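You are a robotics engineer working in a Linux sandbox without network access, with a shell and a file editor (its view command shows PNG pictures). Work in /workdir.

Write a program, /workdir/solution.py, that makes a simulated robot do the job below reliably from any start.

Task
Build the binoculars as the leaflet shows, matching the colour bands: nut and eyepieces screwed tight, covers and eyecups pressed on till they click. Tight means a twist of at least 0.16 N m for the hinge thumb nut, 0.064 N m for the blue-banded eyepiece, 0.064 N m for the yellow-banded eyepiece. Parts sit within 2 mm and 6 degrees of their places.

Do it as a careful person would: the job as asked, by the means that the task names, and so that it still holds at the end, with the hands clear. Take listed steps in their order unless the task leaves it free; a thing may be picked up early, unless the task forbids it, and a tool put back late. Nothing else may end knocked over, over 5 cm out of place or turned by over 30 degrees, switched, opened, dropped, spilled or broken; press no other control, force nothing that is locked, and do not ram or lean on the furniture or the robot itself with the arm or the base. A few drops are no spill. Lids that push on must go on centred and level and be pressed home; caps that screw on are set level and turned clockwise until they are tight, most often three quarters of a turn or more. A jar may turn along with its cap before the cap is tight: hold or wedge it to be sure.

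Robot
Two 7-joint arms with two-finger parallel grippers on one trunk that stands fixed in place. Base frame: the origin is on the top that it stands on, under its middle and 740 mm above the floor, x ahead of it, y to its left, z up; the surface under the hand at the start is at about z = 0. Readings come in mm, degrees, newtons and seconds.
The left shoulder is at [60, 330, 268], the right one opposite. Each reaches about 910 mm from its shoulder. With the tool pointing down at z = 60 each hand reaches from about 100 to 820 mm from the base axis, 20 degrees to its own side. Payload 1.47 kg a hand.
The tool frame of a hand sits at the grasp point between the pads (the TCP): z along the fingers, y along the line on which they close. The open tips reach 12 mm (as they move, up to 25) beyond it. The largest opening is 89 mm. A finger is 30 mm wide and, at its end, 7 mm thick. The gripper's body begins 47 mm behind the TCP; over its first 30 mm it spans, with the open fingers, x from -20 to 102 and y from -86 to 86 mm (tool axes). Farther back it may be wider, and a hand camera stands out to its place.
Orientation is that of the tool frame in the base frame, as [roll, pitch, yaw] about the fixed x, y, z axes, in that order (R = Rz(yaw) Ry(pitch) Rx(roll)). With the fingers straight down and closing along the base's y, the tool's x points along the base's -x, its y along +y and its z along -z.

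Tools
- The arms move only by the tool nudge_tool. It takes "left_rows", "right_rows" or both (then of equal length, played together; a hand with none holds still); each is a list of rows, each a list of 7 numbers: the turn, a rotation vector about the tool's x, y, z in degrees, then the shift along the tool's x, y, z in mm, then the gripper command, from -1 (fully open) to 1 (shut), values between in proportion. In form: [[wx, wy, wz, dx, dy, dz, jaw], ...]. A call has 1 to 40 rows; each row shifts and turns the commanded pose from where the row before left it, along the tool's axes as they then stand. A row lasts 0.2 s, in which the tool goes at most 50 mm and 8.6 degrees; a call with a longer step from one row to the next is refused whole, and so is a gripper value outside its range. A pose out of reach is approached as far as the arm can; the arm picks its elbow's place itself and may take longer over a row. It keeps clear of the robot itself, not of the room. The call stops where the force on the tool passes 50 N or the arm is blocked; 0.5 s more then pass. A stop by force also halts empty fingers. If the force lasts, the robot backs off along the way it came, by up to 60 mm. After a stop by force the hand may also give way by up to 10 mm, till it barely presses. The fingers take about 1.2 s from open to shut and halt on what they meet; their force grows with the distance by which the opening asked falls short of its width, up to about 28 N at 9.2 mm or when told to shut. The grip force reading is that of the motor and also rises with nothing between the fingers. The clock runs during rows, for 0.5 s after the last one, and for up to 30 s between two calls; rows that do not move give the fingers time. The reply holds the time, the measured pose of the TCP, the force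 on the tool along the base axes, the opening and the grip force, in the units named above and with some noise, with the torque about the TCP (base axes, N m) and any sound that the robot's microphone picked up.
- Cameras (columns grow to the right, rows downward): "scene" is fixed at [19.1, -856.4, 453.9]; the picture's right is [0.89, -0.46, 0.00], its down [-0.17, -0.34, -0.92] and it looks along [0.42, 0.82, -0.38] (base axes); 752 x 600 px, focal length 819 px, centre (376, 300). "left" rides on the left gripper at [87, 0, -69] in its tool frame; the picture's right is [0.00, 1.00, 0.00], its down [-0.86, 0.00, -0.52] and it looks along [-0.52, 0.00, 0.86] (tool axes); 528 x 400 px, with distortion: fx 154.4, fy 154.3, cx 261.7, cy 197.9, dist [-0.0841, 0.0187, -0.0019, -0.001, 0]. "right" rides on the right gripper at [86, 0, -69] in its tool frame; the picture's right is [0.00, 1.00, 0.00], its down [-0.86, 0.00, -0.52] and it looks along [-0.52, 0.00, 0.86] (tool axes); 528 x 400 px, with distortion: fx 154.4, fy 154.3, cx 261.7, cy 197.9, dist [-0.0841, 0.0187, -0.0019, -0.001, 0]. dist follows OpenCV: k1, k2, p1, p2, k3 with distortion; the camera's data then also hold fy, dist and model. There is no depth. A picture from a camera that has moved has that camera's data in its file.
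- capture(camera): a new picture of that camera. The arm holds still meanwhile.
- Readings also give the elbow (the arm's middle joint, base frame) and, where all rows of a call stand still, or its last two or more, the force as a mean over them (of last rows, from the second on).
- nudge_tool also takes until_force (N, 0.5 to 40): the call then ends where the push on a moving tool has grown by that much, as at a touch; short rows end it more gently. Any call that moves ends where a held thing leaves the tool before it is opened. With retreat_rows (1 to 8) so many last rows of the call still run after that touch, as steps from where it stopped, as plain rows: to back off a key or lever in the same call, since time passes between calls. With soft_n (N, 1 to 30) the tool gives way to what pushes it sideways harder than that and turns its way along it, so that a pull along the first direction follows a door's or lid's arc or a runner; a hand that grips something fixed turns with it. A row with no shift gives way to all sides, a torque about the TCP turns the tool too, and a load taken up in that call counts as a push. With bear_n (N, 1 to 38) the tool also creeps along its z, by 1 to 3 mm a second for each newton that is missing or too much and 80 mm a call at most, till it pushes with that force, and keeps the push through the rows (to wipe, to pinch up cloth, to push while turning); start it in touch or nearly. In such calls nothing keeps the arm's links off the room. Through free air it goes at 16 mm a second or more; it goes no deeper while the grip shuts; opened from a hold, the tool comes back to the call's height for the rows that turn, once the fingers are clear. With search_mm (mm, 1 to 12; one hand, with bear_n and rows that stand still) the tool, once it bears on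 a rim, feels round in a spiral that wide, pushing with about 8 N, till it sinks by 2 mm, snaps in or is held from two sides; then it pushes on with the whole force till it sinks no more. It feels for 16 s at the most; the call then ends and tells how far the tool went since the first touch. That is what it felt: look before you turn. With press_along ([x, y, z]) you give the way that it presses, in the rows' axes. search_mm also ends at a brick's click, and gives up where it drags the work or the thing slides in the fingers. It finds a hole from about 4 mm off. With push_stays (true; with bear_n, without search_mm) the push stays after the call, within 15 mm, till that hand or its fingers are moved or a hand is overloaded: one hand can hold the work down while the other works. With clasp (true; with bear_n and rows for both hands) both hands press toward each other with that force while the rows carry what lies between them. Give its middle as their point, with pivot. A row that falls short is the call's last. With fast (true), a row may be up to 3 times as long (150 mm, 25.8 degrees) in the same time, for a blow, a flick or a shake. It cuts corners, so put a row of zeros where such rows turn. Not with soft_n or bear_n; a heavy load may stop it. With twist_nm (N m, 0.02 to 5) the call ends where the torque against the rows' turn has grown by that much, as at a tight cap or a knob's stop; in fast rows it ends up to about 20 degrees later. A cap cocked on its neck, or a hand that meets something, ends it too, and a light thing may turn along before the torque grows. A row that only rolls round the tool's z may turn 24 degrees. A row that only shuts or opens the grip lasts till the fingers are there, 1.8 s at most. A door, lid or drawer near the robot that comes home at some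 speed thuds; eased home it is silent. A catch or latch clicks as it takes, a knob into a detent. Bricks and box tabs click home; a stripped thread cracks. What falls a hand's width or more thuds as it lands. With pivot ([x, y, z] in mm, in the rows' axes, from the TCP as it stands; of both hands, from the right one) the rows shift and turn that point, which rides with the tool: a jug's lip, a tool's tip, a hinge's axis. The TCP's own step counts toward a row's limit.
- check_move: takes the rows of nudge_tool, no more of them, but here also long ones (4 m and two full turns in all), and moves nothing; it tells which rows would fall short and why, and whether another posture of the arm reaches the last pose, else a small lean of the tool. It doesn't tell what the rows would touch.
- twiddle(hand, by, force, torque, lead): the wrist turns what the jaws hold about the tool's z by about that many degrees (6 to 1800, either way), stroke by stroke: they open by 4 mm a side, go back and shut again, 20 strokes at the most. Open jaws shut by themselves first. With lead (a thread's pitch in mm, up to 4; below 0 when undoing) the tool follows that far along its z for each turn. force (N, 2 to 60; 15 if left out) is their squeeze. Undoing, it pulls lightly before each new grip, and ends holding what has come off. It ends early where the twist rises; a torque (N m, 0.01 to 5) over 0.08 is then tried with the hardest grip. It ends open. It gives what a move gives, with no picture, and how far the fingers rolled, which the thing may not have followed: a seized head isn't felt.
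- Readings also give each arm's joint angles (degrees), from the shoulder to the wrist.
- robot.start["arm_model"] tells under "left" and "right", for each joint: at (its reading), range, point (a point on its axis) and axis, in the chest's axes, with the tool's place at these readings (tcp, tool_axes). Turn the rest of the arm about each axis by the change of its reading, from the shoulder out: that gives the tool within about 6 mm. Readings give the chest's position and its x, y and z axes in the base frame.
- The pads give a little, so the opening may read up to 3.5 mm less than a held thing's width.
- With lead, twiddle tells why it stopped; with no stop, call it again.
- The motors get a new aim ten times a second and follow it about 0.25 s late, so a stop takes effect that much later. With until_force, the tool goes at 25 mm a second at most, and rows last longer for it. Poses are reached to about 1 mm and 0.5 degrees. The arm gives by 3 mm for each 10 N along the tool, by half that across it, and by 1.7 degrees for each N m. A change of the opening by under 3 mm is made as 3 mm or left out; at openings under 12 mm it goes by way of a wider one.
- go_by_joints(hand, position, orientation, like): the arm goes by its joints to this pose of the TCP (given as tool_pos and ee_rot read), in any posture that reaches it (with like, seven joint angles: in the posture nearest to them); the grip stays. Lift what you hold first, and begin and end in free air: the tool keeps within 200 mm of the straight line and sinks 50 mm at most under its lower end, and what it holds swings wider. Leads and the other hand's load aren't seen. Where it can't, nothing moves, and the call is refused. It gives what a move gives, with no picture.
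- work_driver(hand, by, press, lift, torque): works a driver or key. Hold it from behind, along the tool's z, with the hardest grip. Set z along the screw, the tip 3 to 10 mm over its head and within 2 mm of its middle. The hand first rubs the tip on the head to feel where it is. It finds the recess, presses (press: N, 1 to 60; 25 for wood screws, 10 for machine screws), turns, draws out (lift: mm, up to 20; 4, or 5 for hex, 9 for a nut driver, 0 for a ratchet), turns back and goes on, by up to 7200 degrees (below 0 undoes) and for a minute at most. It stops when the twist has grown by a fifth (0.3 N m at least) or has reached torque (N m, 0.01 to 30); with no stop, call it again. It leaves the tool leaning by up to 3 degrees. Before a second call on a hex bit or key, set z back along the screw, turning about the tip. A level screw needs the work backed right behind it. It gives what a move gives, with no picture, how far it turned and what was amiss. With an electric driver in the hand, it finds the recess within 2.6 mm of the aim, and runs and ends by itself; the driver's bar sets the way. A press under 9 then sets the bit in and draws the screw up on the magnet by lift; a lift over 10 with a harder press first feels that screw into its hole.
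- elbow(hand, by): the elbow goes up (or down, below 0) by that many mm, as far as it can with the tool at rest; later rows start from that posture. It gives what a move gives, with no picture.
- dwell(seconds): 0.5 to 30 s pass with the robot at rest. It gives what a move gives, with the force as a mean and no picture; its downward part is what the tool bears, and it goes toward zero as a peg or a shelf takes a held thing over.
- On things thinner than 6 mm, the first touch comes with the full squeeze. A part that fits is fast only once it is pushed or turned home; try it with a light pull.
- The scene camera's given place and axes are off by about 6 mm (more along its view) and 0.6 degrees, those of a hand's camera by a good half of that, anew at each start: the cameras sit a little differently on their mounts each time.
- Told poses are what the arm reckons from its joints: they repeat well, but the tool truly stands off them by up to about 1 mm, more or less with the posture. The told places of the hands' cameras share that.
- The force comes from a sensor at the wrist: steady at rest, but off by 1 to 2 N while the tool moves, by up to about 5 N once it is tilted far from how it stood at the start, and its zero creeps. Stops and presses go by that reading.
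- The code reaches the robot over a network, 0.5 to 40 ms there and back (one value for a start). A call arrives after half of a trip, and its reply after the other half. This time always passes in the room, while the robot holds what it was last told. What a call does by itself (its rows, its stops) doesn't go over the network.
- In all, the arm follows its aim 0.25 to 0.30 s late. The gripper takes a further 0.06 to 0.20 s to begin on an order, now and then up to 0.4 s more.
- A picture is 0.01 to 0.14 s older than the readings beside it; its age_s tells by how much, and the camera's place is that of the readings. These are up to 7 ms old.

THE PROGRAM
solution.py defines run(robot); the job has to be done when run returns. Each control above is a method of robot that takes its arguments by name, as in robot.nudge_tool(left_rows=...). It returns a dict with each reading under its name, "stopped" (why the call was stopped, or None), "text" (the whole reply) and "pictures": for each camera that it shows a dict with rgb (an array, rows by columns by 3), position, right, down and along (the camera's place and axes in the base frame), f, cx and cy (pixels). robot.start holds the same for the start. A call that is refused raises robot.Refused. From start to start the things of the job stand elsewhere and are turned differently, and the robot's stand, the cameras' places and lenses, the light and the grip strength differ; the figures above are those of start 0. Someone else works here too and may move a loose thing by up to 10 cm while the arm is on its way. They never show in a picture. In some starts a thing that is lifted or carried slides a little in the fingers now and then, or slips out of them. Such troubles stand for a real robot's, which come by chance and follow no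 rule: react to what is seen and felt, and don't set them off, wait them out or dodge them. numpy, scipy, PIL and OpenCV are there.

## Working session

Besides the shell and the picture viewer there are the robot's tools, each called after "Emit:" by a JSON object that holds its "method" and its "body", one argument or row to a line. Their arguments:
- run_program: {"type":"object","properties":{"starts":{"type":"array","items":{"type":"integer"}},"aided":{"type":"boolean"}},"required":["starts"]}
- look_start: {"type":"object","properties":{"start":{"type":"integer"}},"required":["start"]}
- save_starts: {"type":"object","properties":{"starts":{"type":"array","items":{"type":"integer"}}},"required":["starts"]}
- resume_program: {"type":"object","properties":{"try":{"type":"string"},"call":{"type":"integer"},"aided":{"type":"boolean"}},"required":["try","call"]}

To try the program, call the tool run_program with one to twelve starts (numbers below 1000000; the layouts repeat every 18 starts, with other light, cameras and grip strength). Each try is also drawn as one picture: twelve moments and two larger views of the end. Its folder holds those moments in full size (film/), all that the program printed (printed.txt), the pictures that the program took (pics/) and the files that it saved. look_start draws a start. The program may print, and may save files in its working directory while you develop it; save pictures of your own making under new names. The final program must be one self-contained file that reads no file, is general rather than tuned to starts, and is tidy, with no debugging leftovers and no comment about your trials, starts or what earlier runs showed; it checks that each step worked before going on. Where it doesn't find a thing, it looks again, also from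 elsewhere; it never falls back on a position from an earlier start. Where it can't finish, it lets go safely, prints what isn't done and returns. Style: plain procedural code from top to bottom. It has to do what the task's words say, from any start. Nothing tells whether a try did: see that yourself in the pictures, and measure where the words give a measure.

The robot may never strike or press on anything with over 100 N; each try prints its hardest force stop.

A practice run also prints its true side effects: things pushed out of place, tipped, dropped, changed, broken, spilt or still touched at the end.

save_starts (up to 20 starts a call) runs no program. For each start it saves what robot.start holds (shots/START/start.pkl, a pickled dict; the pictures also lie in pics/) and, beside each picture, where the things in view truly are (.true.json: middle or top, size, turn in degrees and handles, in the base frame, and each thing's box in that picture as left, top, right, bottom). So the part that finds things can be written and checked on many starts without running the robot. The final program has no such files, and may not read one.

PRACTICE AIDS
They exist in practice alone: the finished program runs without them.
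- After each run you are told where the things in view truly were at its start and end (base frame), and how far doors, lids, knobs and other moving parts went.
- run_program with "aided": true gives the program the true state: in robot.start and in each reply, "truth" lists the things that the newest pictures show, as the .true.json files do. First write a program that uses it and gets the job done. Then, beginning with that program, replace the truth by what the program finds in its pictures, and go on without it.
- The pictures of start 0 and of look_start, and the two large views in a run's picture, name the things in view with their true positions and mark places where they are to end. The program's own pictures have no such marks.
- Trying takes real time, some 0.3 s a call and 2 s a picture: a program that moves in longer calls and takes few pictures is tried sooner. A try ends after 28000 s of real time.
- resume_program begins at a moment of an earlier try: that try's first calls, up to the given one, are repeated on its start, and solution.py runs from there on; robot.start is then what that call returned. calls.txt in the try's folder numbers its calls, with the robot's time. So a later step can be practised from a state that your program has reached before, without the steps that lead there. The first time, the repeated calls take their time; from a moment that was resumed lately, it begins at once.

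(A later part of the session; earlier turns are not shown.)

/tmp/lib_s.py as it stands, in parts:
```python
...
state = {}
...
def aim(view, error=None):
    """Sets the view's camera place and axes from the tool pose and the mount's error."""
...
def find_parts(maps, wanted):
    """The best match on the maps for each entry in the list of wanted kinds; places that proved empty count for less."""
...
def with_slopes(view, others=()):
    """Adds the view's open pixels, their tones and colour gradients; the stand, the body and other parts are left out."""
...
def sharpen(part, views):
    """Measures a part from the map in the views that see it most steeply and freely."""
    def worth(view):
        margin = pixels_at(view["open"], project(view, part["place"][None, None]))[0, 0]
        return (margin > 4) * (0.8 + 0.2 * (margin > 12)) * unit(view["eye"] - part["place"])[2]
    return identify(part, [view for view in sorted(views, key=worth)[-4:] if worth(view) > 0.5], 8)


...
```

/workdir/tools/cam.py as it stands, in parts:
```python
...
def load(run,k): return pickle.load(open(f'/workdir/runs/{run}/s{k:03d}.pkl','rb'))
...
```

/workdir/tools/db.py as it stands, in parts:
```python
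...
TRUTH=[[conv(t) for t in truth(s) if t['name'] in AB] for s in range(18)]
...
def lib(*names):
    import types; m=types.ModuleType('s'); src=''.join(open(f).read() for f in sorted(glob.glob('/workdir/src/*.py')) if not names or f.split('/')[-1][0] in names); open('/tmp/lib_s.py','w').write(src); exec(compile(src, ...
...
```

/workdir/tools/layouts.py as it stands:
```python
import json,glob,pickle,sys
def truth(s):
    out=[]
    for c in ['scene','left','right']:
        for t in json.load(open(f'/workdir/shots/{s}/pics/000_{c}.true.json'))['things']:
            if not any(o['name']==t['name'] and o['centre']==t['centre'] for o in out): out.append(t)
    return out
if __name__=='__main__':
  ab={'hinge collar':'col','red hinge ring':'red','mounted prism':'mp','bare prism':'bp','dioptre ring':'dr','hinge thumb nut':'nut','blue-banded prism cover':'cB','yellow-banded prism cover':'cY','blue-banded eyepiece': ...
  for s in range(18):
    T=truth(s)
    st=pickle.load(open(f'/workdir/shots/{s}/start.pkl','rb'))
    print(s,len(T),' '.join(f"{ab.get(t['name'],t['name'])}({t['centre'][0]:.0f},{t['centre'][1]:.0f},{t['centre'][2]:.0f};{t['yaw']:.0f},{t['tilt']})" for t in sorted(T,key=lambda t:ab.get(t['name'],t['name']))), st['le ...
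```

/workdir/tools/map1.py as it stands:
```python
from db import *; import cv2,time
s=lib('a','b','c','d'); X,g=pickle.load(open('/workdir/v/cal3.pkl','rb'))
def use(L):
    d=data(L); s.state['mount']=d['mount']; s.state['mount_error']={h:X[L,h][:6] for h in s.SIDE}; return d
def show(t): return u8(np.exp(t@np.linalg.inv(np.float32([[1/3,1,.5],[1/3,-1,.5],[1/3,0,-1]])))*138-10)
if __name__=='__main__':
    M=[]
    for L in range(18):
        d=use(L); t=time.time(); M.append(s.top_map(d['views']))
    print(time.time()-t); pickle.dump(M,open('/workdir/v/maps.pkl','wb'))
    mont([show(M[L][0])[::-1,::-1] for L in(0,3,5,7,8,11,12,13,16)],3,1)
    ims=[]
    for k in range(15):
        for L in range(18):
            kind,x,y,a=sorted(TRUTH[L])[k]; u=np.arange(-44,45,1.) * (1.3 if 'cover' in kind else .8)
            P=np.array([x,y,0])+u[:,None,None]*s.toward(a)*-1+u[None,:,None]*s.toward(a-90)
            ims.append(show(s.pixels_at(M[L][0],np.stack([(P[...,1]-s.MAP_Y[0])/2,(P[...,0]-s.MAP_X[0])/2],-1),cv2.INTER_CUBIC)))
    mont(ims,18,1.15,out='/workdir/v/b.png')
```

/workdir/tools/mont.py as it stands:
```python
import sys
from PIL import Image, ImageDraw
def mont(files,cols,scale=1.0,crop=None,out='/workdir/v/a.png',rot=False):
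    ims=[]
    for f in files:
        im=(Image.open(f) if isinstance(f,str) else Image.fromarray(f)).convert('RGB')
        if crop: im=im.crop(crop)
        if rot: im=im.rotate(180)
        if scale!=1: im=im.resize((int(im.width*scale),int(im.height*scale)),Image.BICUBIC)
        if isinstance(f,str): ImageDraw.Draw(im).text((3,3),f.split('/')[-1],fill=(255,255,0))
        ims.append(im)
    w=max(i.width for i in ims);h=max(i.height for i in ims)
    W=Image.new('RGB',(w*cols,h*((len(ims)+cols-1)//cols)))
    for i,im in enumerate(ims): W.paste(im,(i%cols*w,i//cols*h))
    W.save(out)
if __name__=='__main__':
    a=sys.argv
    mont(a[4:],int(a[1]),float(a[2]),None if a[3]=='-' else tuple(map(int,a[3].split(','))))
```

```bash
cd /workdir; cat src/g_plan.py
```

```text
# ---------------------------------------------------------------- choosing grips, spots and ways

# How high above a part's foot the finger tips take it for fitting.
TIP_HEIGHT = {"collar": 1.5, "red ring": 1.5, "nut": 2.5, "mounted prism": 10.5, "bare prism": 7, "dioptre ring": 1.5,
              "eyecup": 4, "blue cover": 21, "yellow cover": 21, "blue eyepiece": 22, "yellow eyepiece": 22}
SPARE_GAP = 12
BODY_BLOCKS = ((PLATE, 9.5), ((-32, 32, -78, 78), 60), ((-25, 25, -71, 71), 71), ((-4, 23, -72, 72), 88), (7, PIN_TOP))


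def height_map(without=None):
    """How high things stand on each cell of the table."""
    layers = [state["furniture"]] + [top * (outside(shape, MAP - state["body"]) < 0.5) for shape, top in BODY_BLOCKS]
    layers += [(part["place"][2] + extent(part)[2]) * (footprint(part, MAP) < 1)
               for part in state["parts"] + state["fitted"] if part is not without]
    return np.float32(np.max(layers, axis=0))


def widened(heights, by):
    return cv2.dilate(heights, cv2.getStructuringElement(cv2.MORPH_ELLIPSE, (2 * int(by / MAP_STEP) + 1,) * 2))


@functools.cache
def hand_points(width, gap):
    """Points that outline a hand whose fingers move between two openings."""
    tip, half = tip_reach(width), gap / 2
    blocks = [corners(-16, 14.5, width / 2, half + 9, tip - 14, tip, 4), corners(-17, 17, half, half + 19, tip - 50, tip - 14, 9),
              corners(-18, 18, half, half + 36, tip - 64, tip - 46, 10), corners(-18, 18, 40, 60 + 0.36 * gap, -95, tip - 62, 14),
              corners(-24, 24, 0, 58, -150, -45, 18), corners(24, 106, 0, 21, -120, -54, 20),
              corners(-74, -24, 0, 22, -140, -86, 22), corners(-48, 48, 0, 48, -300, -140, 30)]
    return np.vstack(blocks + [block * [1, -1, 1] for block in blocks])


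def clearance(points, position, axes, heights):
    """How far the lowest of some points on the tool stands above what lies under it."""
    world = position + points @ axes.T
    cells = np.clip(np.round((world[:, :2] - MAP[0, 0, :2]) / MAP_STEP).astype(int), 0, np.array(heights.shape) - 1)
    return (world[:, 2] - heights[cells[:, 0], cells[:, 1]]).min()


def way_over(hand, position, axes, points, without=None):
    """A low way that clears everything, is easy on the arm and ends over the given pose."""
    heights = np.maximum(widened(height_map(without), 12), 48)
    ways = []
    for detour in (False, True):
        poses = swing(hand, position, axes, detour)
        needed = np.array([14 - clearance(points, *pose, heights) for pose in poses])
        lowest = max(needed[-1], position[2])
        needed = maximum_filter1d(needed, 3)
        needed[[0, -1]] = np.maximum(needed[[0, -1]], [state["aim"][hand][0][2], lowest])
        count = np.arange(len(poses))
        levels = np.max(needed - 12 * abs(count - count[:, None]), axis=1)
        way = [(place + level * UP, frame) for (place, frame), level in zip(poses, levels)][::2]
        strain = max([0.6] + [easy_posture(hand, *pose)[1] for pose in way[1:-1]])
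        ways.append((strain + 0.15 * detour, way + [(poses[-1][0] + lowest * UP, axes)]))
    return min(ways, key=lambda way: way[0])[1]


def empty_way(hand, position, axes):
    gap = round(float(reading(hand, "finger_gap")))
    return way_over(hand, position, axes, hand_points(gap, gap))


def get_clear(hand):
    """Lifts a hand that can't swing away, by the first of some gentle ways that its arm can make."""
    now, axes = tool_pose(hand)
    outward = 90 * unit((now - shoulder(hand)) * [1, 1, 0])
    ways = [[(now + 50 * UP + drift / 6, axes), (now + max(270 - now[2], 50) * UP + drift, frame)]
            for frame in (attitude(angles_of(axes)[0]), axes)
            for drift in (0 * UP, outward, -outward, 90 * toward(0), 90 * toward(60 * SIDE[hand]))]
    follow(hand, next((way for way in ways if reachable(hand, way)), ways[0]), step=10, until_force=8)


def park(hand):
    """Takes a hand out of the other's way and gives its arm an easy posture again; tells whether it is out of the way."""
    position, axes = shoulder(hand) * [1, 1, 0] + 380 * toward(60 * SIDE[hand]) + 320 * UP, attitude(60 * SIDE[hand])
    for _ in range(3):
        if arrived(hand, position, axes) and not tangled(hand):
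            break
        way = empty_way(hand, position, axes)
        if not arrived(hand, position, axes) and (not reachable(hand, way) or follow(hand, way)):
            get_clear(hand)
        if (tangled(hand) or not arrived(hand, position, axes)) and tool_pose(hand)[0][2] > body_top() + 75:
            command("go_by_joints", hand=hand, position=position.tolist(), orientation=[180, 0, 60 * SIDE[hand]],
                    like=easy_posture(hand, position, axes)[0].tolist())
            state["aim"][hand] = tool_pose(hand)
    return tool_pose(hand)[0][1] * SIDE[hand] > 500


def surroundings(without):
    """Height maps with growing margins round everything but one part, the robot's own pillars included."""
    heights = height_map(without)
    for at, radius, top in PILLARS:
        heights[outside(radius, MAP - at) < 0] = top
    return [widened(heights, margin) for margin in (0, 2, 6, 14)]


def pose_cost(hand, position, axes, points, maps):
    """Low for a tool pose with an easy arm and room to spare; inf where it would touch or can't be reached."""
    if clearance(points, position, axes, maps[0]) < 0.4:
        return np.inf
    strain = easy_posture(hand, position, axes)[1]
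    cramped = sum(weight * (clearance(points, position, axes, heights) < 0.4) for weight, heights in zip((2, 0.8, 0.3), maps[1:]))
    return strain + cramped if strain < 1.6 else np.inf


def grip_on(part, turn, tilt, lean, tips, offset):
    """A grip turned from the part's heading, its lowest finger corner this high, set off toward its camera side."""
    heading = part["heading"] + turn
    axes = attitude(heading, tilt, lean)
    width = extent(part)[1 if is_round(part) or turn % 180 == 0 else 0]
    tip, outer = tip_reach(width), (width + SPARE_GAP) / 2 + 9
    depth = np.max(corners(-16, 14.5, -outer, outer, tip, tip) @ -axes[2])
    pad = axes @ [-8 * np.clip(tilt / 20, -1, 1), 0, tip - 6]
    return {"position": part["place"] + offset * toward(heading) - pad * [1, 1, 0] + (tips + depth) * UP, "axes": axes,
            "width": width, "gap": width + SPARE_GAP, "spec": (turn, tilt, lean, tips, offset)}


def shove_on(part, turn, tilt, lean, tips, course):
    """The pose from which shut fingers push a part along the table, the hand turned from their course."""
    axes, ahead = attitude(course + turn, tilt, lean), toward(course)
    length, width, height = extent(part)
    rear = length / 2 if is_round(part) else abs(toward(course - part["heading"])) @ [length / 2, width / 2, 0]
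    points = hand_points(0, 0) @ axes.T
    lift = tips - points[:, 2].min()
    lead = np.max(points[points[:, 2] + lift < height + 3] @ ahead)
    aside = np.cross(UP, ahead) * (np.cross(UP, ahead) @ axes[:, 2]) * tip_reach(0)
    return {"position": part["place"] - (rear + 4 + lead) * ahead - aside + lift * UP, "axes": axes, "ahead": ahead,
            "width": 0, "gap": 0, "spec": (turn, tilt, lean, tips, course)}


def replanned(grip):
    """The grip's pose for the place at which its part is now known to be."""
    return (shove_on if grip["purpose"] == "shove" else grip_on)(grip["part"], *grip["spec"])


def open_points(grip):
    return hand_points(grip["width"], grip["gap"])


def grip_specs(part, purpose):
    """The grips that serve a purpose: to seat a part, to turn it toward upright or only to move it."""
    kind, tall = part["kind"], extent(part)[2]
    turns = range(0, 360, 15) if is_round(part) else (0, 180) if kind == "bare prism" else (0, 90, 180, 270)
    if purpose == "turn" and part["pitch"] == TIPPED:
        return [(0, tilt, 0, 24, -5) for tilt in (-25, -10, 5)]
    if purpose == "turn":
        return [(0, -30, 0, 13, -3) if "cover" in kind else (0, -30, 0, 2.6, 9)]
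    if purpose == "move":
        tips = (15, 30) if tall > 40 else (12,) if tall > 30 else (1.5,) if tall < 14 else (1.5, 5 if kind == "bare prism" else tall / 2)
        leans = (0, 12, -12, 20, -20) if "prism" in kind else (0, 12, -12)
        specs = itertools.product(turns[::1 + is_round(part)], (0, 15, -15, 30, -30, 45, 60), leans, tips, (0, 7, -7))
        return [spec for spec in specs if not (part["pitch"] and spec[0] % 180 and (spec[2] or spec[4] or part["pitch"] == TIPPED))]
    if kind == "mounted prism":
        return list(itertools.product((90, 270), [0], [0], [TIP_HEIGHT[kind]], (6, -6)))
    return [(turn, 0, 0, TIP_HEIGHT[kind], 0) for turn in ((90, 270) if "cover" in kind else turns)]


def seat_attitudes(hand, kind, spec, seat):
    """Strain and axes, easiest first, of the attitudes in which a hand can fit a part that it holds so."""
    point = state["body"] + seat + 40 * UP
    headings = (90, -90)
    if "cover" in kind:
        headings = [spec[0]]
    elif kind == "mounted prism":
        headings = [-90 * np.sign(spec[4] * seat[1])]
    elif kind in THREADS:
        headings = [bearing(point - shoulder(hand)) + ROLL_RANGE]
    strains = sorted((easy_posture(hand, point, attitude(heading))[1], heading) for heading in headings)
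    return [(strain, attitude(heading + state["pin"][hand][1])) for strain, heading in strains if strain < 1.2]


def good_grips(part, purpose, seat, maps, plain=False):
    """The grips that can be made on a part for a purpose, each with its cost; plain ones neither lean nor are set off."""
    grips = []
    for spec, hand in itertools.product(grip_specs(part, purpose), SIDE):
        if plain and (spec[2] or spec[4]):
            continue
        grip = dict(grip_on(part, *spec), hand=hand, purpose=purpose, part=part)
        cost = pose_cost(hand, grip["position"], grip["axes"], open_points(grip), maps)
        if cost < np.inf and purpose == "seat":
            cost += min([strain for strain, _ in seat_attitudes(hand, part["kind"], spec, seat)], default=np.inf)
        if purpose == "move":
            cost += 2 + abs(spec[1]) / 40 + (spec[2] / 16) ** 2 + abs(spec[4]) / 20 + 1.5 * (grip["width"] > 65)
        if cost < np.inf:
            grips.append(dict(grip, cost=cost + np.linalg.norm(grip["position"] - shoulder(hand)) / 1500))
    return grips


def next_purpose(part):
    return "turn" if part["pitch"] else "seat"


def good_shoves(part, seat, maps):
    """The ways to push a cramped part to where it can be gripped, each with its cost."""
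    shoves, tall = [], extent(part)[2]
    courses = list(range(0, 360, 45)) + [round(part["heading"] + turn) for turn in (0, 90, 180, 270) if not is_round(part)]
    for course, stroke in itertools.product(courses, (45, 80, 115)):
        ahead, askew = toward(course), abs(toward(course - part["heading"])) * (not is_round(part))
        path = [dict(part, place=part["place"] + share * stroke * ahead) for share in (0.25, 0.5, 0.75, 1)]
        rolls = "eyepiece" in part["kind"] and askew[1] > 0.25
        if rolls or any(maps[0][footprint(there, MAP) < margin].any() for there, margin in zip(path, (-3, -3, -2, 1))):
            continue
        grips = good_grips(path[-1], next_purpose(part), seat, maps) + good_grips(path[-1], "move", seat, maps, plain=True)
        then = min([grip["cost"] for grip in grips], default=np.inf)
        specs = itertools.product((0, 90, 180, 270), (0, 15, -15, 30, -30, 45), (0, 15, -15, 28, -28), (2, 11)[:1 + (tall > 17)])
        for spec in specs if then < 3.2 else ():
            shove = dict(shove_on(part, *spec, course), purpose="shove", part=part, stroke=stroke)
            for hand in SIDE if shove["axes"][:, 2] @ ahead > (0.2 if tall > 30 else -0.3) else ():
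                cost = 0
                for share in (0, 1, 0.5):
                    if cost < np.inf:
                        cost = max(cost, pose_cost(hand, shove["position"] + share * stroke * ahead, shove["axes"], open_points(shove), maps))
                cost += (2.3 + then / 5 + stroke / 400 + askew.prod() + (abs(spec[1]) + abs(spec[2])) / 100 + spec[3] / 40
                         + 0.2 * (spec[0] % 180 == 0) + np.linalg.norm(shove["position"] - shoulder(hand)) / 1500)
                if cost < np.inf:
                    shoves.append(dict(shove, hand=hand, cost=cost))
    return shoves


def grips_in_order(kind, seat, failed):
    """All grips on the loose parts of a kind, best first; moving and shoving come in where the others are poor."""
    def cost(grip):
        return grip["cost"] + sum(0.15 * (old["hand"] == grip["hand"]) + 0.2 * (old["purpose"] == grip["purpose"])
                                  + 0.4 * (old["spec"] == grip["spec"]) for old in failed)
    parts = [(part, surroundings(part)) for part in state["parts"] if part["kind"] == kind]
    grips = []
    for stage, limit in enumerate((2.2, 3.3, np.inf)):
        for part, maps in parts:
            grips += good_shoves(part, seat, maps) if stage == 2 else good_grips(part, (next_purpose(part), "move")[stage], seat, maps)
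        grips.sort(key=cost)
        while grips and cost(grips[0]) < limit:
            yield grips.pop(0)


def free_spots(grip, seat):
    """Yields tool poses that set a held part down where its next grip is easy, with the part as it then is."""
    hand, part = grip["hand"], grip["part"]
    pitch = part["pitch"] if grip["purpose"] != "turn" else LYING if part["pitch"] == TIPPED else STANDING
    tilt = grip["spec"][1] + part["pitch"] - pitch
    maps, (origin, own_axes) = surroundings(part), grip["held"]
    room = cv2.distanceTransform(np.uint8(maps[0] == 0), cv2.DIST_L2, 5)[::10, ::10] * MAP_STEP
    places = MAP[::10, ::10]
    usable = (room > max(extent(part)[:2]) / 2 + 35) & (abs(places[..., 1] - state["body"][1] / 4) < 450) & (places[..., 0] > 150)
    radius = np.linalg.norm((places - shoulder(hand))[..., :2], axis=-1)
    effort = (abs(radius - 400 - 1.7 * max(tilt, 0)) + np.linalg.norm(places - part["place"], axis=-1) / 3
              + 3 * np.maximum(110 - room, 0))
    for twists in ((0, 30, -30, 55, -55), (80, -80, 105, -105, 135, -135)):
        for place in places[usable][np.argsort(effort[usable])][:250]:
            for twist in twists:
                axes = attitude(bearing(place - shoulder(hand)) + twist, tilt)
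                there = dict(part, place=place, pitch=pitch, roll=part["roll"] * (pitch > 0),
                             heading=bearing(axes @ own_axes[:, 2 * (pitch > 0)]))
                position = part_pose(there)[0] - axes @ origin
                if (pose_cost(hand, position + UP, axes, open_points(grip), maps) < 0.7
                        and easy_posture(hand, position + 90 * UP, axes)[1] < 0.8
                        and any(grip["cost"] < 1.2 for grip in good_grips(there, next_purpose(there), seat, maps))):
                    yield position, axes, there
                    break
```

```bash
cd /workdir; cat src/h_take.py src/i_fit.py
```

```text
# ---------------------------------------------------------------- looking round

# Camera places over the left half of the table, and the hand's heading there; the right hand mirrors them.
SURVEY = ((170, 150, 195), (240, 440, 240), (350, 280, 225), (400, 400, 350), (410, 120, 0), (290, 130, 20), (270, -20, 330))
BODY_VIEWS = ((90, 0, 200), (0, 25, 215), (270, 0, 200), (180, -25, 215))


def view_from(hand, eye, heading, rest=0):
    axes = attitude(heading)
    position = eye - axes @ CAMERA_ON_TOOL
    follow(hand, empty_way(hand, position, axes) + [(position, axes)], rest=rest)
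    return aim(take_view(hand))


def nearest_hand_first():
    return sorted(SIDE, key=lambda hand: abs(tool_pose(hand)[0][1]))


def make_ready(hand):
    """Gives a hand the table to itself; tells whether the other one is out of its way."""
    alone = park(OTHER[hand])
    if tangled(hand) and alone:
        park(hand)
    return alone


def look_round(attempt):
    """Views of the whole table; each attempt looks from somewhat different places."""
    shift = 25 * toward(120 * attempt) * (attempt > 0) + (280 + 15 * (attempt % 2)) * UP
    views = []
    for hand in nearest_hand_first():
        if tool_pose(hand)[0][2] < 200:
            get_clear(hand)
        if make_ready(hand):
            set_gap(hand, FULL_GAP)
            views += [view_from(hand, shift + [x, y * SIDE[hand], 0], heading * SIDE[hand]) for x, y, heading in SURVEY]
    return views


def calibrate(hand, views):
    make_ready(hand)
    for turn in (0, 20, -20):
        close = [view_from(hand, state["body"] + [0, y * SIDE[hand], z], (heading + turn) * SIDE[hand], rest=3)
                 for heading, y, z in BODY_VIEWS]
        if fit_mount(hand, close, views):
            return True
    return False


def take_stock(views):
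    """Lists the loose parts that are still needed and maps what else stands on the table."""
    maps = {height: top_map(views, height, tall_things()) for height in (LOW_MAP, HIGH_MAP)}
    wanted = [kind for kind, _, _ in STEPS[len(state["fitted"]):]]
    views = [with_slopes(view) for view in views]
    state["parts"] = [sharpen(part, views) for part in find_parts({height: maps[height][0] for height in maps}, wanted)]
    state["furniture"] = find_furniture(*maps[LOW_MAP])


def get_bearings():
    """Finds the stand, the leaflet and the parts, and lets each arm measure the body for itself."""
    for attempt in range(3):
        views = look_round(attempt)
        if find_stand_and_leaflet(views) and all(calibrate(hand, views) for hand in nearest_hand_first()):
            find_stand_and_leaflet(views)
            state["body"] = np.mean([place for place, _ in state["pin"].values()], axis=0) * [1, 1, 0]
            take_stock(views)
            return True
    return False


# ---------------------------------------------------------------- taking and putting down

def lookout(grip):
    """The pose over a grip from which the camera sees the part well: steeply, and a bare prism from its side."""
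    part, (heading, tilt, _) = grip["part"], angles_of(grip["axes"])
    position = part["place"] + (extent(part)[2] + 85) * UP
    if part["kind"] == "bare prism":
        sides = part["heading"] + np.array([90, -90, 55, -55, 125, -125])
        strains = [easy_posture(grip["hand"], position, attitude(side))[1] + 0.3 * (k > 1) for k, side in enumerate(sides)]
        return position, attitude(sides[np.argmin(strains)])
    return position, attitude(heading, min(tilt, 0))


def choose_grip(kind, seat, failed):
    """The best grip that the arm can reach; those much like one that it couldn't are passed over."""
    blocked = []
    for grip in grips_in_order(kind, seat, failed):
        if any(old["hand"] == grip["hand"] and np.linalg.norm(old["position"] - grip["position"]) < 15
               and np.linalg.norm(spin_between(old["axes"], grip["axes"])) < 10 for old in blocked):
            continue
        way = [(grip["position"] + height * UP, grip["axes"]) for height in (90, 45, 0)]
        if grip["purpose"] == "shove":
            way.append((grip["position"] + grip["stroke"] * grip["ahead"], grip["axes"]))
        if make_ready(grip["hand"]) and reachable(grip["hand"], way_over(grip["hand"], *lookout(grip), open_points(grip)) + way):
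            return grip
        blocked.append(grip)
        if len(blocked) > 80:
            break
    return None


def close_view(grip):
    part = grip["part"]
    return with_slopes(take_view(grip["hand"]), [other for other in state["parts"]
                                                 if other is not part and footprint(other, part["place"]) < 90])


def look_at(grip):
    """Measures the part anew from close by; tells whether it is there."""
    hand, part = grip["hand"], grip["part"]
    set_gap(hand, grip["gap"])
    if follow(hand, way_over(hand, *lookout(grip), open_points(grip)), rest=2):
        return False
    grip.update(view=close_view(grip), pitch=part["pitch"])
    part.update(identify(part, [grip["view"]], 20))
    seen = part["support"] > (0.18 if part["kind"] == "bare prism" else 0.32)
    if not seen:
        state["misses"].append((part["kind"], part["place"]))
    return seen


def outdated(grip):
    """Tells whether the part has turned out to be too far from where and how the grip was planned."""
    now = replanned(grip)
    return (np.linalg.norm(now["position"] - grip["position"]) > 8 or np.linalg.norm(spin_between(now["axes"], grip["axes"])) > 15
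            or grip["part"]["pitch"] != grip["pitch"])


def shut_gap(grip):
    """The opening to ask for when gripping: soft rubber is only squeezed a little."""
    return grip["width"] - 10 if grip["part"]["kind"] == "eyecup" else 0


def loaded(grip):
    """Tells whether the jaws are shut on something."""
    return reading(grip["hand"], "finger_gap") > 4 and reading(grip["hand"], "grasp_force") > 2.5


def holds(grip):
    """Tells whether the jaws are shut on something as wide as the part."""
    excess = reading(grip["hand"], "finger_gap") - grip["width"]
    return loaded(grip) and (-10 if shut_gap(grip) else -4.5) < excess < 2.5 + abs(grip["spec"][2]) / 2


def close_on(grip):
    set_gap(grip["hand"], shut_gap(grip))
    return holds(grip)


def let_go(grip):
    """Opens the jaws and lifts the hand till its fingers are clear of the part."""
    hand = grip["hand"]
    set_gap(hand, grip["gap"])
    nudge(hand, [np.r_[0, 0, 0, step * state["aim"][hand][1][2]] for step in (3, 7, 15, 15, 15)])


def shove(grip):
    """Pushes a part along the table with the shut fingers; tells whether it got well on."""
    grip.update(replanned(grip))
    hand, position, axes, ahead = (grip[key] for key in ("hand", "position", "axes", "ahead"))
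    if follow(hand, way_over(hand, position, axes, open_points(grip))):
        return False
    if not feel_to(hand, position, axes):
        feel_to(hand, position + (grip["stroke"] + 4) * ahead, axes, force=5)
    gone = (tool_pose(hand)[0] - position) @ ahead - 4
    grip["part"]["place"] = grip["part"]["place"] + max(gone, 0) * ahead
    position = state["aim"][hand][0] - 4 * ahead * (gone > 0)
    follow(hand, [(position, axes), (position + (extent(grip["part"])[2] + 25) * UP, axes)], step=15)
    return gone > 15


def take(grip):
    """Looks at the part once more from just above and grips it; tells whether it is in the hand."""
    hand, part = grip["hand"], grip["part"]
    grip.update(replanned(grip))
    hover, support = max(extent(part)[2] - grip["spec"][3], 0) + 18, part["support"]
    if (follow(hand, way_over(hand, grip["position"], grip["axes"], open_points(grip)))
            or feel_to(hand, grip["position"] + hover * UP, grip["axes"], step=10)):
        return False
    part.update(measure(part, [grip["view"], close_view(grip)], 2.5, 4))
    grip.update(replanned(grip))
    if part["support"] < 0.65 * support or feel_to(hand, grip["position"] + (hover - 12) * UP, grip["axes"]):
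        return False
    feel_to(hand, grip["position"], grip["axes"], step=3)
    if tool_pose(hand)[0][2] > grip["position"][2] + 2.5 or not close_on(grip):
        let_go(grip)
        return False
    grip["held"] = seat_in_hand(grip)
    return True


def seat_in_hand(grip):
    """Origin and axes of a freshly gripped part in the tool's frame: the jaws have centred and squared it."""
    part, (position, axes) = grip["part"], tool_pose(grip["hand"])
    if grip["spec"][2]:
        upright = grip_on(part, *grip["spec"][:2], 0, *grip["spec"][3:])
        position, axes = upright["position"] + abs(grip["spec"][2]) / 3 * UP, upright["axes"]
    heading = angles_of(axes)[0]
    place = part["place"] + toward(heading + 90) * (toward(heading + 90) @ (position - part["place"]))
    origin, own_axes = part_pose(dict(part, place=place, heading=heading - grip["spec"][0]))
    return axes.T @ (origin + state["pin"][grip["hand"]][0][2] * UP - position), axes.T @ own_axes


def loaded_way(grip, position, axes):
    length, width, height = SIZES[grip["part"]["kind"]]
    origin, own_axes = grip["held"]
    box = corners(-length / 2, length / 2, -width / 2, width / 2, 0, height, 12)
    points = np.vstack([hand_points(grip["width"], grip["width"]), origin + box @ own_axes.T])
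    return way_over(grip["hand"], position, axes, points, grip["part"])


def carry_over(grip, position, axes):
    """Carries the held part till it hangs over a pose that the arm can reach; tells whether it got there."""
    hand, way = grip["hand"], loaded_way(grip, position, axes)
    lift = way[0][0][2] - tool_pose(hand)[0][2]
    if not reachable(hand, way + [(position, axes)]) or lift > 8 and rise(hand, min(lift, 15)):
        return False
    return not follow(hand, way, rest=2) and loaded(grip)


def put_down(grip, seat):
    """Sets the held part down on a free spot, else where it was; tells whether the list of parts has its place."""
    hand, part = grip["hand"], grip["part"]
    spots = itertools.chain(itertools.islice(free_spots(grip, seat), 0, 90, 3), [(grip["position"], grip["axes"], part)])
    for position, axes, there in spots:
        if carry_over(grip, position, axes):
            if not feel_to(hand, position + 11 * UP, axes):
                feel_to(hand, position - 8 * UP, axes, step=1, force=2.5)
            if tool_pose(hand)[0][2] < position[2] + 18 and loaded(grip):
                in_order, grip["moved"] = holds(grip), there is not part
                let_go(grip)
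                part.update(there)
                return in_order
        if not loaded(grip):
            return False
    position, axes = tool_pose(hand)
    feel_to(hand, position * [1, 1, 0], axes, step=2, force=2.5)
    let_go(grip)
    return False


# ---------------------------------------------------------------- fitting the parts

# In the leaflet's order: the kind, where its foot comes to rest by the hinge pin, and the height at which it enters.
STEPS = [("collar", (0, 0, 72), 105), ("red ring", (0, 0, 86), 105), ("nut", (0, 0, 103.3), 105),
         ("mounted prism", (-1.2, 35.8, 63), 89), ("mounted prism", (-1.2, -35.8, 63), 89),
         ("bare prism", (9, 45.8, 83), 88), ("bare prism", (9, -45.8, 83), 88),
         ("blue cover", (0, 46, 59.2), 104), ("yellow cover", (0, -46, 59.2), 104),
         ("blue eyepiece", (-11, 36, 123), 129), ("yellow eyepiece", (-11, -36, 123), 129),
         ("dioptre ring", (-11, 36, 129), 146), ("dioptre ring", (-11, -36, 129), 146),
         ("eyecup", (-11, 36, 141), 146), ("eyecup", (-11, -36, 141), 146)]
SEARCH = [np.zeros(3)] + [radius * toward(angle) for radius, count in ((0.9, 6), (1.8, 10)) for angle in np.arange(count) * 360 / count]


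def seat_point(hand, seat):
    place, turn = state["pin"][hand]
    return place + about("z", turn) @ seat


def feel_in(grip, position, axes, depth):
    """Lowers the held part into its seat; where it catches on a rim, lifts it a little and tries beside."""
    hand, kind = grip["hand"], grip["part"]["kind"]
    slack = 12 if kind in ("collar", "red ring") else 3 if "cover" in kind else 1.1 if kind == "nut" else 1.8
    if feel_to(hand, position + (depth + 4) * UP, axes):
        return False
    for offsets in zip(SEARCH, SEARCH[1:] + SEARCH[:1]):
        touched = feel_to(hand, position + offsets[0] - 4 * UP, axes, step=1, force=2.5)
        height = tool_pose(hand)[0][2] - position[2]
        if not holds(grip) or not slack < height < depth + 3:
            return touched and holds(grip) and height < slack
        follow(hand, [(position + offset + (height + 2.5) * UP, axes) for offset in offsets], step=2, rest=1)
    return False


def tighten(hand, tight, zero):
    """Turns on in small steps while the twist stays up; tells whether it came well over what counts as tight."""
    twists = []
    while len(twists) < 4 or len(twists) < 12 and twists[-1] > 0.6 * tight:
        nudge(hand, [[0, 0, 2, 0, 0, 0]])
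        twists.append(reading(hand, "moment")[2] - zero)
        if twists[-1] > tight + max(0.4 * tight, 0.035):
            return True
    return np.mean(twists[-4:]) > tight + 0.02


def screw_tight(grip, zero):
    """Turns the held part clockwise stroke by stroke, following it down its thread; tells whether it came tight."""
    hand, (lead, travel_in, step, tight) = grip["hand"], THREADS[grip["part"]["kind"]]
    start, rolled = tool_pose(hand)[0], 0.0
    for _ in range(30):
        room = reading(hand, "joint angles")[6] * SIDE[hand] + ROLL_RANGE
        if room < 30:
            set_gap(hand, grip["width"] + 9)
            nudge(hand, [[0, 0, -(2 * ROLL_RANGE - room) / 13, 0, 0, 0]] * 13)
            follow(hand, [(start - min(lead * rolled / 360, travel_in) * UP, attitude(angles_of(tool_pose(hand)[1])[0]))])
            zero = reading(hand, "moment")[2]
            if not close_on(grip):
                return False
            continue
        depths = np.minimum(lead * (rolled + step * np.arange(min(int(room / step), 40) + 1)) / 360, travel_in)
        resisted = nudge(hand, [[0, 0, step, 0, 0, sink] for sink in np.diff(depths)], twist_nm=max(tight / 2, 0.05))
        rolled += room - reading(hand, "joint angles")[6] * SIDE[hand] - ROLL_RANGE
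        if resisted and tighten(hand, tight, zero):
            return True
    return False


def push(hand, force, clicks):
    """Pushes straight down in stages, giving way sideways, up to a force or till so many catches have taken."""
    start = reading(hand, "wrist_force")
    for _ in range(16):
        load = reading(hand, "wrist_force") - start
        if load[2] > force or state["clicks"] >= clicks:
            break
        down = min(2.0, (force + 2 - load[2]) / 3.3)
        shift = tool_pose(hand)[1].T @ np.r_[np.clip(load[:2] / 5, -1, 1), -down]
        nudge(hand, [np.r_[0, 0, 0, shift / 2]] * 2)
    load = reading(hand, "wrist_force") - start
    nudge(hand, [np.r_[0, 0, 0, tool_pose(hand)[1].T @ (load / [20, 20, 11])]] * 3)


def touch_top(hand, point, headings, gap):
    """Rests the finger tips on the top of a fitted part; gives how much higher than the point that is."""
    position = point + tip_reach(gap) * UP
    axes = attitude(min(headings, key=lambda heading: easy_posture(hand, position, attitude(heading))[1]
                        + abs(wrap(heading - angles_of(tool_pose(hand)[1])[0])) / 360))
    set_gap(hand, gap)
    way = empty_way(hand, position, axes)
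    if reachable(hand, way) and not follow(hand, way) and not feel_to(hand, position + 5 * UP, axes, step=3):
        feel_to(hand, position - 6 * UP, axes, step=1, force=2.5)
    return tool_pose(hand)[0][2] - position[2]


def back_off(hand):
    position, axes = tool_pose(hand)
    for _ in range(2):
        if not follow(hand, [(position + 3 * UP, axes), (position + 45 * UP, axes)], step=15):
            break


def has_catch(kind):
    return "cover" in kind or kind == "eyecup"


def press_home(hand, kind, seat, clicks):
    """Presses a cover or an eyecup down with the finger tips."""
    side = np.sign(seat[1])
    top, headings, gap = (52, (41 * side, 221 * side), 45) if "cover" in kind else (18, (90, -90), 24)
    if abs(touch_top(hand, seat_point(hand, seat) + top * UP, headings, gap)) < 4:
        push(hand, 40, clicks)
    back_off(hand)


def fasten(grip, seat, zero, clicks):
    """Screws or presses a seated part home as its kind needs, and leaves it; tells whether that worked."""
    hand, kind = grip["hand"], grip["part"]["kind"]
    if kind in THREADS:
        if not screw_tight(grip, zero):
            return False
        let_go(grip)
        height = touch_top(hand, seat_point(hand, seat) + (SIZES[kind][2] - THREADS[kind][1]) * UP, range(0, 360, 30), 14)
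        back_off(hand)
        return height < 2.5
    if has_catch(kind):
        push(hand, 18 if "cover" in kind else 5, clicks)
    let_go(grip)
    for _ in range(3):
        if state["clicks"] < clicks:
            press_home(hand, kind, seat, clicks)
    return state["clicks"] >= clicks


def take_back(grip, position, axes):
    """Grips a doubtful part again and pulls lightly: a loose one comes off, and one that is fast is left."""
    hand = grip["hand"]
    if not holds(grip):
        set_gap(hand, grip["gap"])
        if not follow(hand, empty_way(hand, position, axes)) and not feel_to(hand, position + 2 * UP, axes, step=3):
            close_on(grip)
    fast = holds(grip) and feel_to(hand, position + 15 * UP, axes, step=1, force=3)
    if fast or not holds(grip):
        let_go(grip)
    return fast


def fit_held(grip, seat, entry):
    """Brings the held part to its seat and fastens it there; tells whether that worked."""
    hand, kind = grip["hand"], grip["part"]["kind"]
    for _, axes in seat_attitudes(hand, kind, grip["spec"], seat):
        position = seat_point(hand, seat) - axes @ grip["held"][0]
        if holds(grip) and carry_over(grip, position, axes) and holds(grip):
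            break
    else:
        return False
    zero, clicks = reading(hand, "moment")[2], state["clicks"] + has_catch(kind)
    if not feel_in(grip, position, axes, entry - seat[2]):
        return False
    position = tool_pose(hand)[0]
    return fasten(grip, seat, zero, clicks) or take_back(grip, position, axes) and kind not in THREADS


def do_step(kind, seat, entry):
    """Fits a part of this kind, shoving, moving or turning it first where needed; tells whether it is in place."""
    failed, looks, changes = [], 0, 0
    for _ in range(26):
        grip = choose_grip(kind, seat, failed)
        seen = grip is not None and look_at(grip)
        changes = changes + 1 if seen and outdated(grip) else 0
        if changes in (1, 2):
            continue
        known = False
        if seen and not changes and grip["purpose"] == "shove":
            known = grip["moved"] = shove(grip)
        elif seen and not changes and take(grip):
            if grip["purpose"] == "seat" and fit_held(grip, seat, entry):
                state["parts"] = [part for part in state["parts"] if part is not grip["part"]]
                sunk = THREADS[kind][1] if kind in THREADS else 0
                state["fitted"].append({"kind": kind, "place": state["body"] + seat - sunk * UP, "pitch": STANDING, "roll": 0,
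                                        "heading": 90 * (kind == "bare prism"), "hand": grip["hand"]})
                return True
            known = loaded(grip) and put_down(grip, seat)
        if grip and not (known and grip["moved"] and grip["purpose"] != "seat"):
            failed.append(grip)
        if not known:
            looks, changes = looks + 1, 0
            if looks > 7:
                break
            take_stock(look_round(looks))
    return False


def press_sprung_catches():
    """Presses covers and eyecups once more where one of them was heard to spring open."""
    catches = [(part["hand"], kind, np.array(seat)) for part, (kind, seat, _) in zip(state["fitted"], STEPS) if has_catch(kind)]
    for hand, kind, seat in catches:
        if state["clicks"] < len(catches) and make_ready(hand):
            press_home(hand, kind, seat, len(catches))


def run(robot):
    state.update(robot=robot, reply=robot.start, jaw=dict.fromkeys(SIDE, -1.0), mount_error=dict.fromkeys(SIDE, np.zeros(6)),
                 body=np.zeros(3), pin={}, parts=[], fitted=[], misses=[], clicks=0,
                 furniture=np.clip(2.4 * (MAP[..., 0] - 390), 140, 272))
    state.update(aim={hand: tool_pose(hand) for hand in SIDE}, mount={hand: nominal_mount(hand) for hand in SIDE})
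    if get_bearings():
        for kind, seat, entry in STEPS:
            if not do_step(kind, np.array(seat, float), entry):
                break
        press_sprung_catches()
    for hand in nearest_hand_first():
        park(hand)
    missing = [kind for kind, _, _ in STEPS[len(state["fitted"]):]]
    print("Not fitted: " + ", ".join(missing) if missing else "The binoculars are built.")
```

```bash
cd /workdir; cat mk.sh; cat tools/fit1.py; cat tools/vw.py; cat tools/t5.py; cat tools/dev.py
```

```text
#!/bin/bash
# mk.sh [final | statefile [last]]
cd /workdir
if [ "$1" = final ]; then cat src/*.py > solution.py; else (cat src/*.py tools/dev.py; echo "RESUME='$1'; LAST=${2:-99}") > solution.py; fi
python3 -m py_compile solution.py && wc -l solution.py
from map1 import *
s=lib('a','b','c','d','e','f'); import map1; map1.s=s; MM=pickle.load(open('/workdir/v/maps2.pkl','rb')); O=pickle.load(open('/workdir/v/found.pkl','rb')); E={}; OUT=[]
for L in range(18):
    V=[s.aim(v) for v in use(L)['views']]; s.state['body'],s.state['leaflet']=O[L][:2]; s.state['fitted']=[]; s.state['misses']=[]; V=[s.with_slopes(v) for v in V]; t=time.time()
    F=s.state['parts']=[s.sharpen(p,V) for p in s.find_parts({h:m[0] for h,m in MM[L].items()},[t[0] for t in TRUTH[L]])]; t=time.time()-t
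    OUT.append((O[L][0],O[L][1],F,s.find_furniture(*MM[L][9.])))
    for kind,x,y,a in TRUTH[L]:
        c=[p for p in F if p['kind']==kind and np.hypot(*(p['place'][:2]-[x,y]))<16]
        if not c: print(L,'MISS',kind,x,y,[(p['place'],p['fit']) for p in F if p['kind']==kind]); continue
        p=c[0]; m=180 if 'prism' in kind else 360; e=(p['place']-[x,y,0])@s.about('z',a); da=0 if s.is_round(p) else (p['heading']-a+m/2)%m-m/2
        E.setdefault(kind,[]).append((p['fit'],p['support'],e[0],e[1],np.hypot(*e[:2]),da))
        if np.hypot(*e[:2])>4 or abs(da)>8: print(L,kind,x,y,e[:2],round(da),round(p['support'],2))
pickle.dump(OUT,open('/workdir/v/found2.pkl','wb')); print(t)
for k,v in E.items(): v=np.array(v); print(f'{k:16s} fit',np.percentile(v[:,0],[0,50]),'sup',np.percentile(v[:,1],[0,50,100]),'bias',np.median(v[:,[2,3,5]],0),'err',np.percentile(v[:,4],[50,90]),np.percentile(abs(v[:,5]),[50,90]))
from db import *; import cv2
s=lib()
def views(pat,tags=None,kind=''):
    for f in sorted(glob.glob(f'/workdir/runs/{pat}/view*.pkl')):
        idx=f.rsplit('/',1)[0]+'/index.pk'
        if idx not in IDX:
            try: IDX[idx]=pickle.load(open(idx,'rb'))
            except Exception:
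                IDX[idx]={}
                for g in glob.glob(idx[:-8]+'view*.pkl'):
                    v=pickle.load(open(g,'rb')); IDX[idx][g]=(v['tag'],v['grip']['part']['kind'] if v['grip'] else '')
                pickle.dump(IDX[idx],open(idx,'wb'))
        t,k=IDX[idx][f]
        if (tags is None or t in tags) and kind in k:
            v=big(pickle.load(open(f,'rb'))); v['name']=f.split('/')[-2].split('start')[1]+':'+f[-8:-4]; yield v
IDX={}
def true_of(v):
    g=v['grip']; k=g['part']['kind']; ref=v['position']+15*v['axes'][:,2] if v['tag']!='take' else g['part']['place']
    T=[t for t in v['truth'] or [] if AB.get(t['name'])==k]
    return min(T,key=lambda t:np.linalg.norm(t['centre']-ref)) if T else None
def believed(v):
    g=v['grip']
    if 'held' in g: return v['position']+v['axes']@g['held'][0],v['axes']@g['held'][1]
    return s.part_pose(g['part'])
def crop(v,poses,kind,half=36,Z=5,cols=((0,255,0),(255,0,0),(0,120,255)),text=''):
    c=s.project(v,poses[0][0]+poses[0][1][:,2]*s.SIZES[kind][2]/2).round().astype(int); im=cv2.copyMakeBorder(u8(v['rgb']*150/np.median(v['rgb'][20:200,150:380])),100,100,100,100,0)[c[1]+100-half:c[1]+100+half,c[0]+100-half:c[0]+100+half]
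    im=cv2.resize(im,None,fx=Z,fy=Z,interpolation=cv2.INTER_CUBIC)
    for (o,a),col in zip(poses,cols):
        if col:
            for p in (s.project(v,s.outline(v,kind,o,a)[0])-c+half+.5)*Z-.5: cv2.circle(im,tuple(p.round().astype(int).tolist()),1,col,-1)
    cv2.putText(im,v['name']+' '+text,(2,12),0,.42,(255,255,0),1); return im
from vw import *
import sys
kind=sys.argv[1]; pat=sys.argv[2]; n=int(sys.argv[3]) if len(sys.argv)>3 else 16
ims=[]; seen=set()
for v in views(pat,('take',),kind):
    r=v['name'].split(':')[0]
    if r in seen or not v['truth']: continue
    t=true_of(v)
    if not t or t['tilt']>5: continue
    seen.add(r); p=dict(v['grip']['part'],place=np.array(t['centre'])*[1,1,0])
    ims.append(crop(v,[s.part_pose(p),s.part_pose(v['grip']['part'])],kind,half=32,Z=4,cols=(None,(255,0,0)),text=str(((v['grip']['part']['place']-p['place'])@v['axes'])[:2].round(1))))
mont(ims[:n],6)


# ---- development hooks
import pickle, sys, time, traceback
np.set_printoptions(precision=1, suppress=True, linewidth=200)
LOG = open('log.txt', 'w', buffering=1); KEPT = []; CALLS = [0]
def note(*a): print(*a, file=LOG)
def slim(o):
    if isinstance(o, dict): return {k: (v.astype(np.uint8) if k == 'rgb' else slim(v)) for k, v in o.items() if k not in ('slopes', 'open', 'view', 'tones')}
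    if isinstance(o, (list, tuple)): return [slim(v) for v in o]
    return o.copy() if isinstance(o, np.ndarray) else o
def brief(o):
    if isinstance(o, dict) and 'spec' in o: return f"<{o['hand']} {o['purpose']} {o['part']['kind']} {o['part']['place'][:2]} {o['part']['heading']:.0f} spec{np.array(o['spec'])} c{o['cost']:.1f}" + (f" held{o['held'][0]}" if 'held' in o else '') + '>'
    if isinstance(o, dict) and 'kind' in o: return f"<{o['kind']} {o['place'][:2]} {o['heading']:.0f} fit{o.get('fit',0):.2f} sup{o.get('support',0):.2f}{' p%d r%d' % (o['pitch'], o['roll']) if o['pitch'] else ''}>"
    if isinstance(o, np.ndarray): return str(o) if o.size < 4 else str(np.array(angles_of(o))) if o.shape == (3, 3) else '..'
    if isinstance(o, list): return f'[{len(o)}]'
    if isinstance(o, tuple): return '(' + ' '.join(map(brief, o)) + ')'
    if isinstance(o, float): return f'{o:.2f}'
    return str(o)[:40]
_command = command
def command(name, **k):
    r = _command(name, **k); CALLS[0] += 1; state['last'] = r
    if r.get('clock', 0) > 2900 and not RESUME: raise TimeoutError('dev time cap')
    if name in ('capture', 'check_move') and 'heard' in r.get('text', ''): note('      HEARD in', name, [l for l in r['text'].split('\n') if 'heard' in l])
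    if name == 'capture':
        T = r.get('truth') or []
        for t in T: state.setdefault('truth', {})[t['name'] + str(round(t['centre'][0] / 30)) + str(round(t['centre'][1] / 30))] = t
        return r
    h = k.get('hand') or ('left' if 'left_rows' in k else 'right')
    if name == 'check_move':
        if h + ' hand would fall short' in r: note('      SHORT', h, str(r[h + ' hand would fall short'])[:200])
        return r
    rows = k.get(h + '_rows', []); snd = [l[:80] for l in r['text'].split('\n') if l.startswith('heard')]
    note(f"      {CALLS[0]} {r['clock']:.0f}s {h[0]} {name[:5]}{len(rows)}", *[f'{a[:5]}={v:.2f}' for a, v in k.items() if isinstance(v, (int, float))], np.array(r[h + '_tool_pos']), np.array(angles_of(tool_pose(h)[1])), 'F', np.array(r[h + '_wrist_force']), 'M', r[h + '_moment'], 'gap', r[h + '_finger_gap'], *(['q', np.round(r[h + '_joint angles']).astype(int)] if len(rows) > 7 and len(k) == 1 or not rows else []), ('STOP ' + r['stopped'][:70]) if r['stopped'] else '', *snd)
    return r
_take_view = take_view
def take_view(hand):
    v = _take_view(hand); f = sys._getframe(1); f = f.f_back if f.f_code.co_name == 'close_view' else f; grip = f.f_locals.get('grip')
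    v['tag'] = f.f_locals.get('tag', f.f_code.co_name); v['truth'] = state['last'].get('truth'); v['call'] = CALLS[0]; v['step'] = len(state['fitted'])
    k = slim(v); k['grip'] = slim(grip); k['pin'] = slim(state['pin']); k['parts'] = slim(state['parts'])
    if hand in state['pin']: aim(k)
    pickle.dump(k, open(f'view{CALLS[0]:04d}.pkl', 'wb'))
    if grip and v['truth']:
        near = min(v['truth'], key=lambda t: np.linalg.norm(np.array(t['centre']) - (tool_pose(hand)[0] + 15 * tool_pose(hand)[1][:, 2] if 'held' in grip else grip['part']['place'])))
        note('     truth', v['tag'], near['name'], near['centre'], near['yaw'], near['tilt'], 'in tool', (np.array(near['centre']) - tool_pose(hand)[0]) @ tool_pose(hand)[1])
    return v
def traced(name):
    f = globals()[name]
    def g(*a, **k):
        t = time.process_time(); r = f(*a, **k)
        note(f"@{CALLS[0]} {state['reply']['clock']:.0f}s", name, *map(brief, a), '->', brief(r), f'cpu{time.process_time()-t:.0f}')
        if name == 'look_at': note('     looked', brief(a[0]['part']))
        if name == 'take_stock': note(*['\n   ' + brief(p) for p in state['parts']])
        if name == 'calibrate': note('   ', state['mount_error'][a[0]], state['pin'][a[0]])
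        if name in ('do_step', 'get_bearings', 'put_down'): pickle.dump(slim({k: v for k, v in state.items() if k not in ('robot', 'reply', 'last')}), open(f'state{CALLS[0]:04d}.pk', 'wb'))
        return r
    globals()[name] = g
def peek(name, after):
    f = globals()[name]
    def g(grip, *a):
        if not after and holds(grip) and AIDED[0]: _peek(grip, name)
        r = f(grip, *a)
        if after and AIDED[0]: _peek(dict(grip, held=r), name)
        return r
    globals()[name] = g
def _peek(grip, tag): take_view(grip['hand'])
AIDED = [False]
peek('seat_in_hand', 1); peek('feel_in', 0); peek('let_go', 0)
for _n in 'calibrate take_stock get_bearings choose_grip look_at take put_down shove get_clear press_home feel_in screw_tight push touch_top fasten take_back do_step'.split():
    if _n in globals(): traced(_n)
_measure = measure
def measure(part, views, *a):
    r = _measure(part, views, *a)
    if sys._getframe(1).f_code.co_name == 'take': note('     measured', brief(r))
    return r
_run = run
def run(robot):
    AIDED[0] = 'truth' in robot.start
    try:
        if RESUME:
            state.update(misses=[], clicks=0); state.update(pickle.load(open(RESUME, 'rb')), robot=robot, reply=robot.start); [p.update(pitch=90 * p['lying'], roll=(p.get('roll', 0) + 270) % 360 * p['lying'], hand='left') for p in state['parts'] + state['fitted'] if 'pitch' not in p]; CALLS[0] = int(RESUME[-7:-3]); state['aim'] = {h: tool_pose(h) for h in SIDE}
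            for kind, seat, entry in STEPS[len(state['fitted']):LAST]:
                if not do_step(kind, np.array(seat, float), entry): print('FAILED', kind); break
        else:
            del STEPS[99:]; _run(robot)
    except Exception:
        note(traceback.format_exc()); print(traceback.format_exc()[-600:])
```

```bash
cd /workdir/tools; cat > t11.py <<'E'
from map1 import *
s=lib('a','b','c','d','e','f'); import map1; map1.s=s; MM=pickle.load(open('/workdir/v/maps2.pkl','rb')); O=pickle.load(open('/workdir/v/found.pkl','rb'))
L=5
V=[s.aim(v) for v in use(L)['views']]; s.state['body'],s.state['leaflet']=O[L][:2]; s.state['fitted']=[]; s.state['misses']=[]; V=[s.with_slopes(v) for v in V]
P=[p for p in s.find_parts({h:m[0] for h,m in MM[L].items()},[t[0] for t in TRUTH[L]]) if p['kind']=='blue eyepiece'][0]
print(P,[t for t in TRUTH[L] if t[0]=='blue eyepiece'])
_m=s.merit
def merit(p,v):
    r=_m(p,v); print(p['pitch'],round(p['heading']),p['place'].round(1),round(p['support'],2),round(r,2)); return r
s.merit=merit
print(s.sharpen(P,V))
E
python3 t11.py; cat db.py | head -30
```

```text
{'kind': 'blue eyepiece', 'fit': np.float32(0.94569725), 'place': array([ 406., -160.,    0.]), 'heading': 240, 'pitch': 90, 'roll': 270} [('blue eyepiece', 407.0, -160.0, 148.0)]
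90 238 [ 406.7 -160.     0. ] 0.7 0.9
90 249 [ 407.9 -160.8    0. ] 0.59 0.79
90 231 [ 406.6 -160.     0. ] 0.64 0.84
90 238 [ 406.7 -160.     0. ] 0.7 0.9
90 238 [ 406.7 -160.     0. ] 0.7 0.9
90 419 [ 406.1 -160.6    0. ] 0.67 0.67
0 238 [ 404.7 -163.3    0. ] 0.37 0.47
{'kind': 'blue eyepiece', 'fit': np.float32(0.94569725), 'place': array([ 406.66, -160.  ,    0.  ]), 'heading': np.float64(238.4), 'pitch': 90, 'roll': 270, 'support': np.float64(0.7018719384038342)}
import sys,glob,pickle,numpy as np; sys.path.insert(0,'/workdir/tools')
from layouts import truth
from mont import mont
np.set_printoptions(precision=2,suppress=True,linewidth=170)
AB={'hinge collar':'collar','red hinge ring':'red ring','mounted prism':'mounted prism','bare prism':'bare prism','dioptre ring':'dioptre ring','hinge thumb nut':'nut','blue-banded prism cover':'blue cover','yellow-banded prism cover':'yellow cover','blue-banded eyepiece':'blue eyepiece','yellow-banded eyepiece':'yellow eyepiece','rubber eyecup':'eyecup'}
BODY=np.array([(316,-50),(316,0),(316,-50),(316,50),(316,-50),(316,-100),(266,0),(216,0),(216,100),(316,-50),(316,-50),(266,-50),(316,150),(316,50),(316,50),(266,50),(266,100),(316,50)],float)
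LEAF={1:(601,58,-90),2:(608,-139,-85),3:(636,-15,-94),4:(614,-25,-94),5:(616,-149,-91),7:(520,-66,-96),8:(506,33,-93),9:(639,-17,-91),10:(635,-120,-92),11:(584,-75,-94),12:(629,182,-86),14:(620,36,-87),15:(577,111,-84),16:(585,97,-94)}
def conv(t):
    k=AB[t['name']]; return (k,t['centre'][0],t['centre'][1],t['yaw']+(-22 if 'cover' in k else 180 if 'eyepiece' in k else 0))
TRUTH=[[conv(t) for t in truth(s) if t['name'] in AB] for s in range(18)]
TRUTH[11].append(('bare prism',48,103,39))
def big(o):
    if isinstance(o,dict) and 'lying' in o: o=dict(o,pitch=90*o['lying'],roll=(o.get('roll',0)+270)%360*o['lying']); del o['lying']
    if isinstance(o,dict): return {k:(v.astype(np.float32) if k=='rgb' else big(v)) for k,v in o.items()}
    if isinstance(o,list): return [big(v) for v in o]
    return o
def data(L): return big(pickle.load(open(glob.glob(f'/workdir/runs/01[78]_start{108+L}/data.pkl')[0],'rb')))
def lib(*names):
    import types; m=types.ModuleType('s'); src=''.join(open(f).read() for f in sorted(glob.glob('/workdir/src/*.py')) if not names or f.split('/')[-1][0] in names); open('/tmp/lib_s.py','w').write(src); exec(compile(src,'/tmp/lib_s.py','exec'),m.__dict__); return m
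def u8(a): return np.clip(a,0,255).astype(np.uint8)
```

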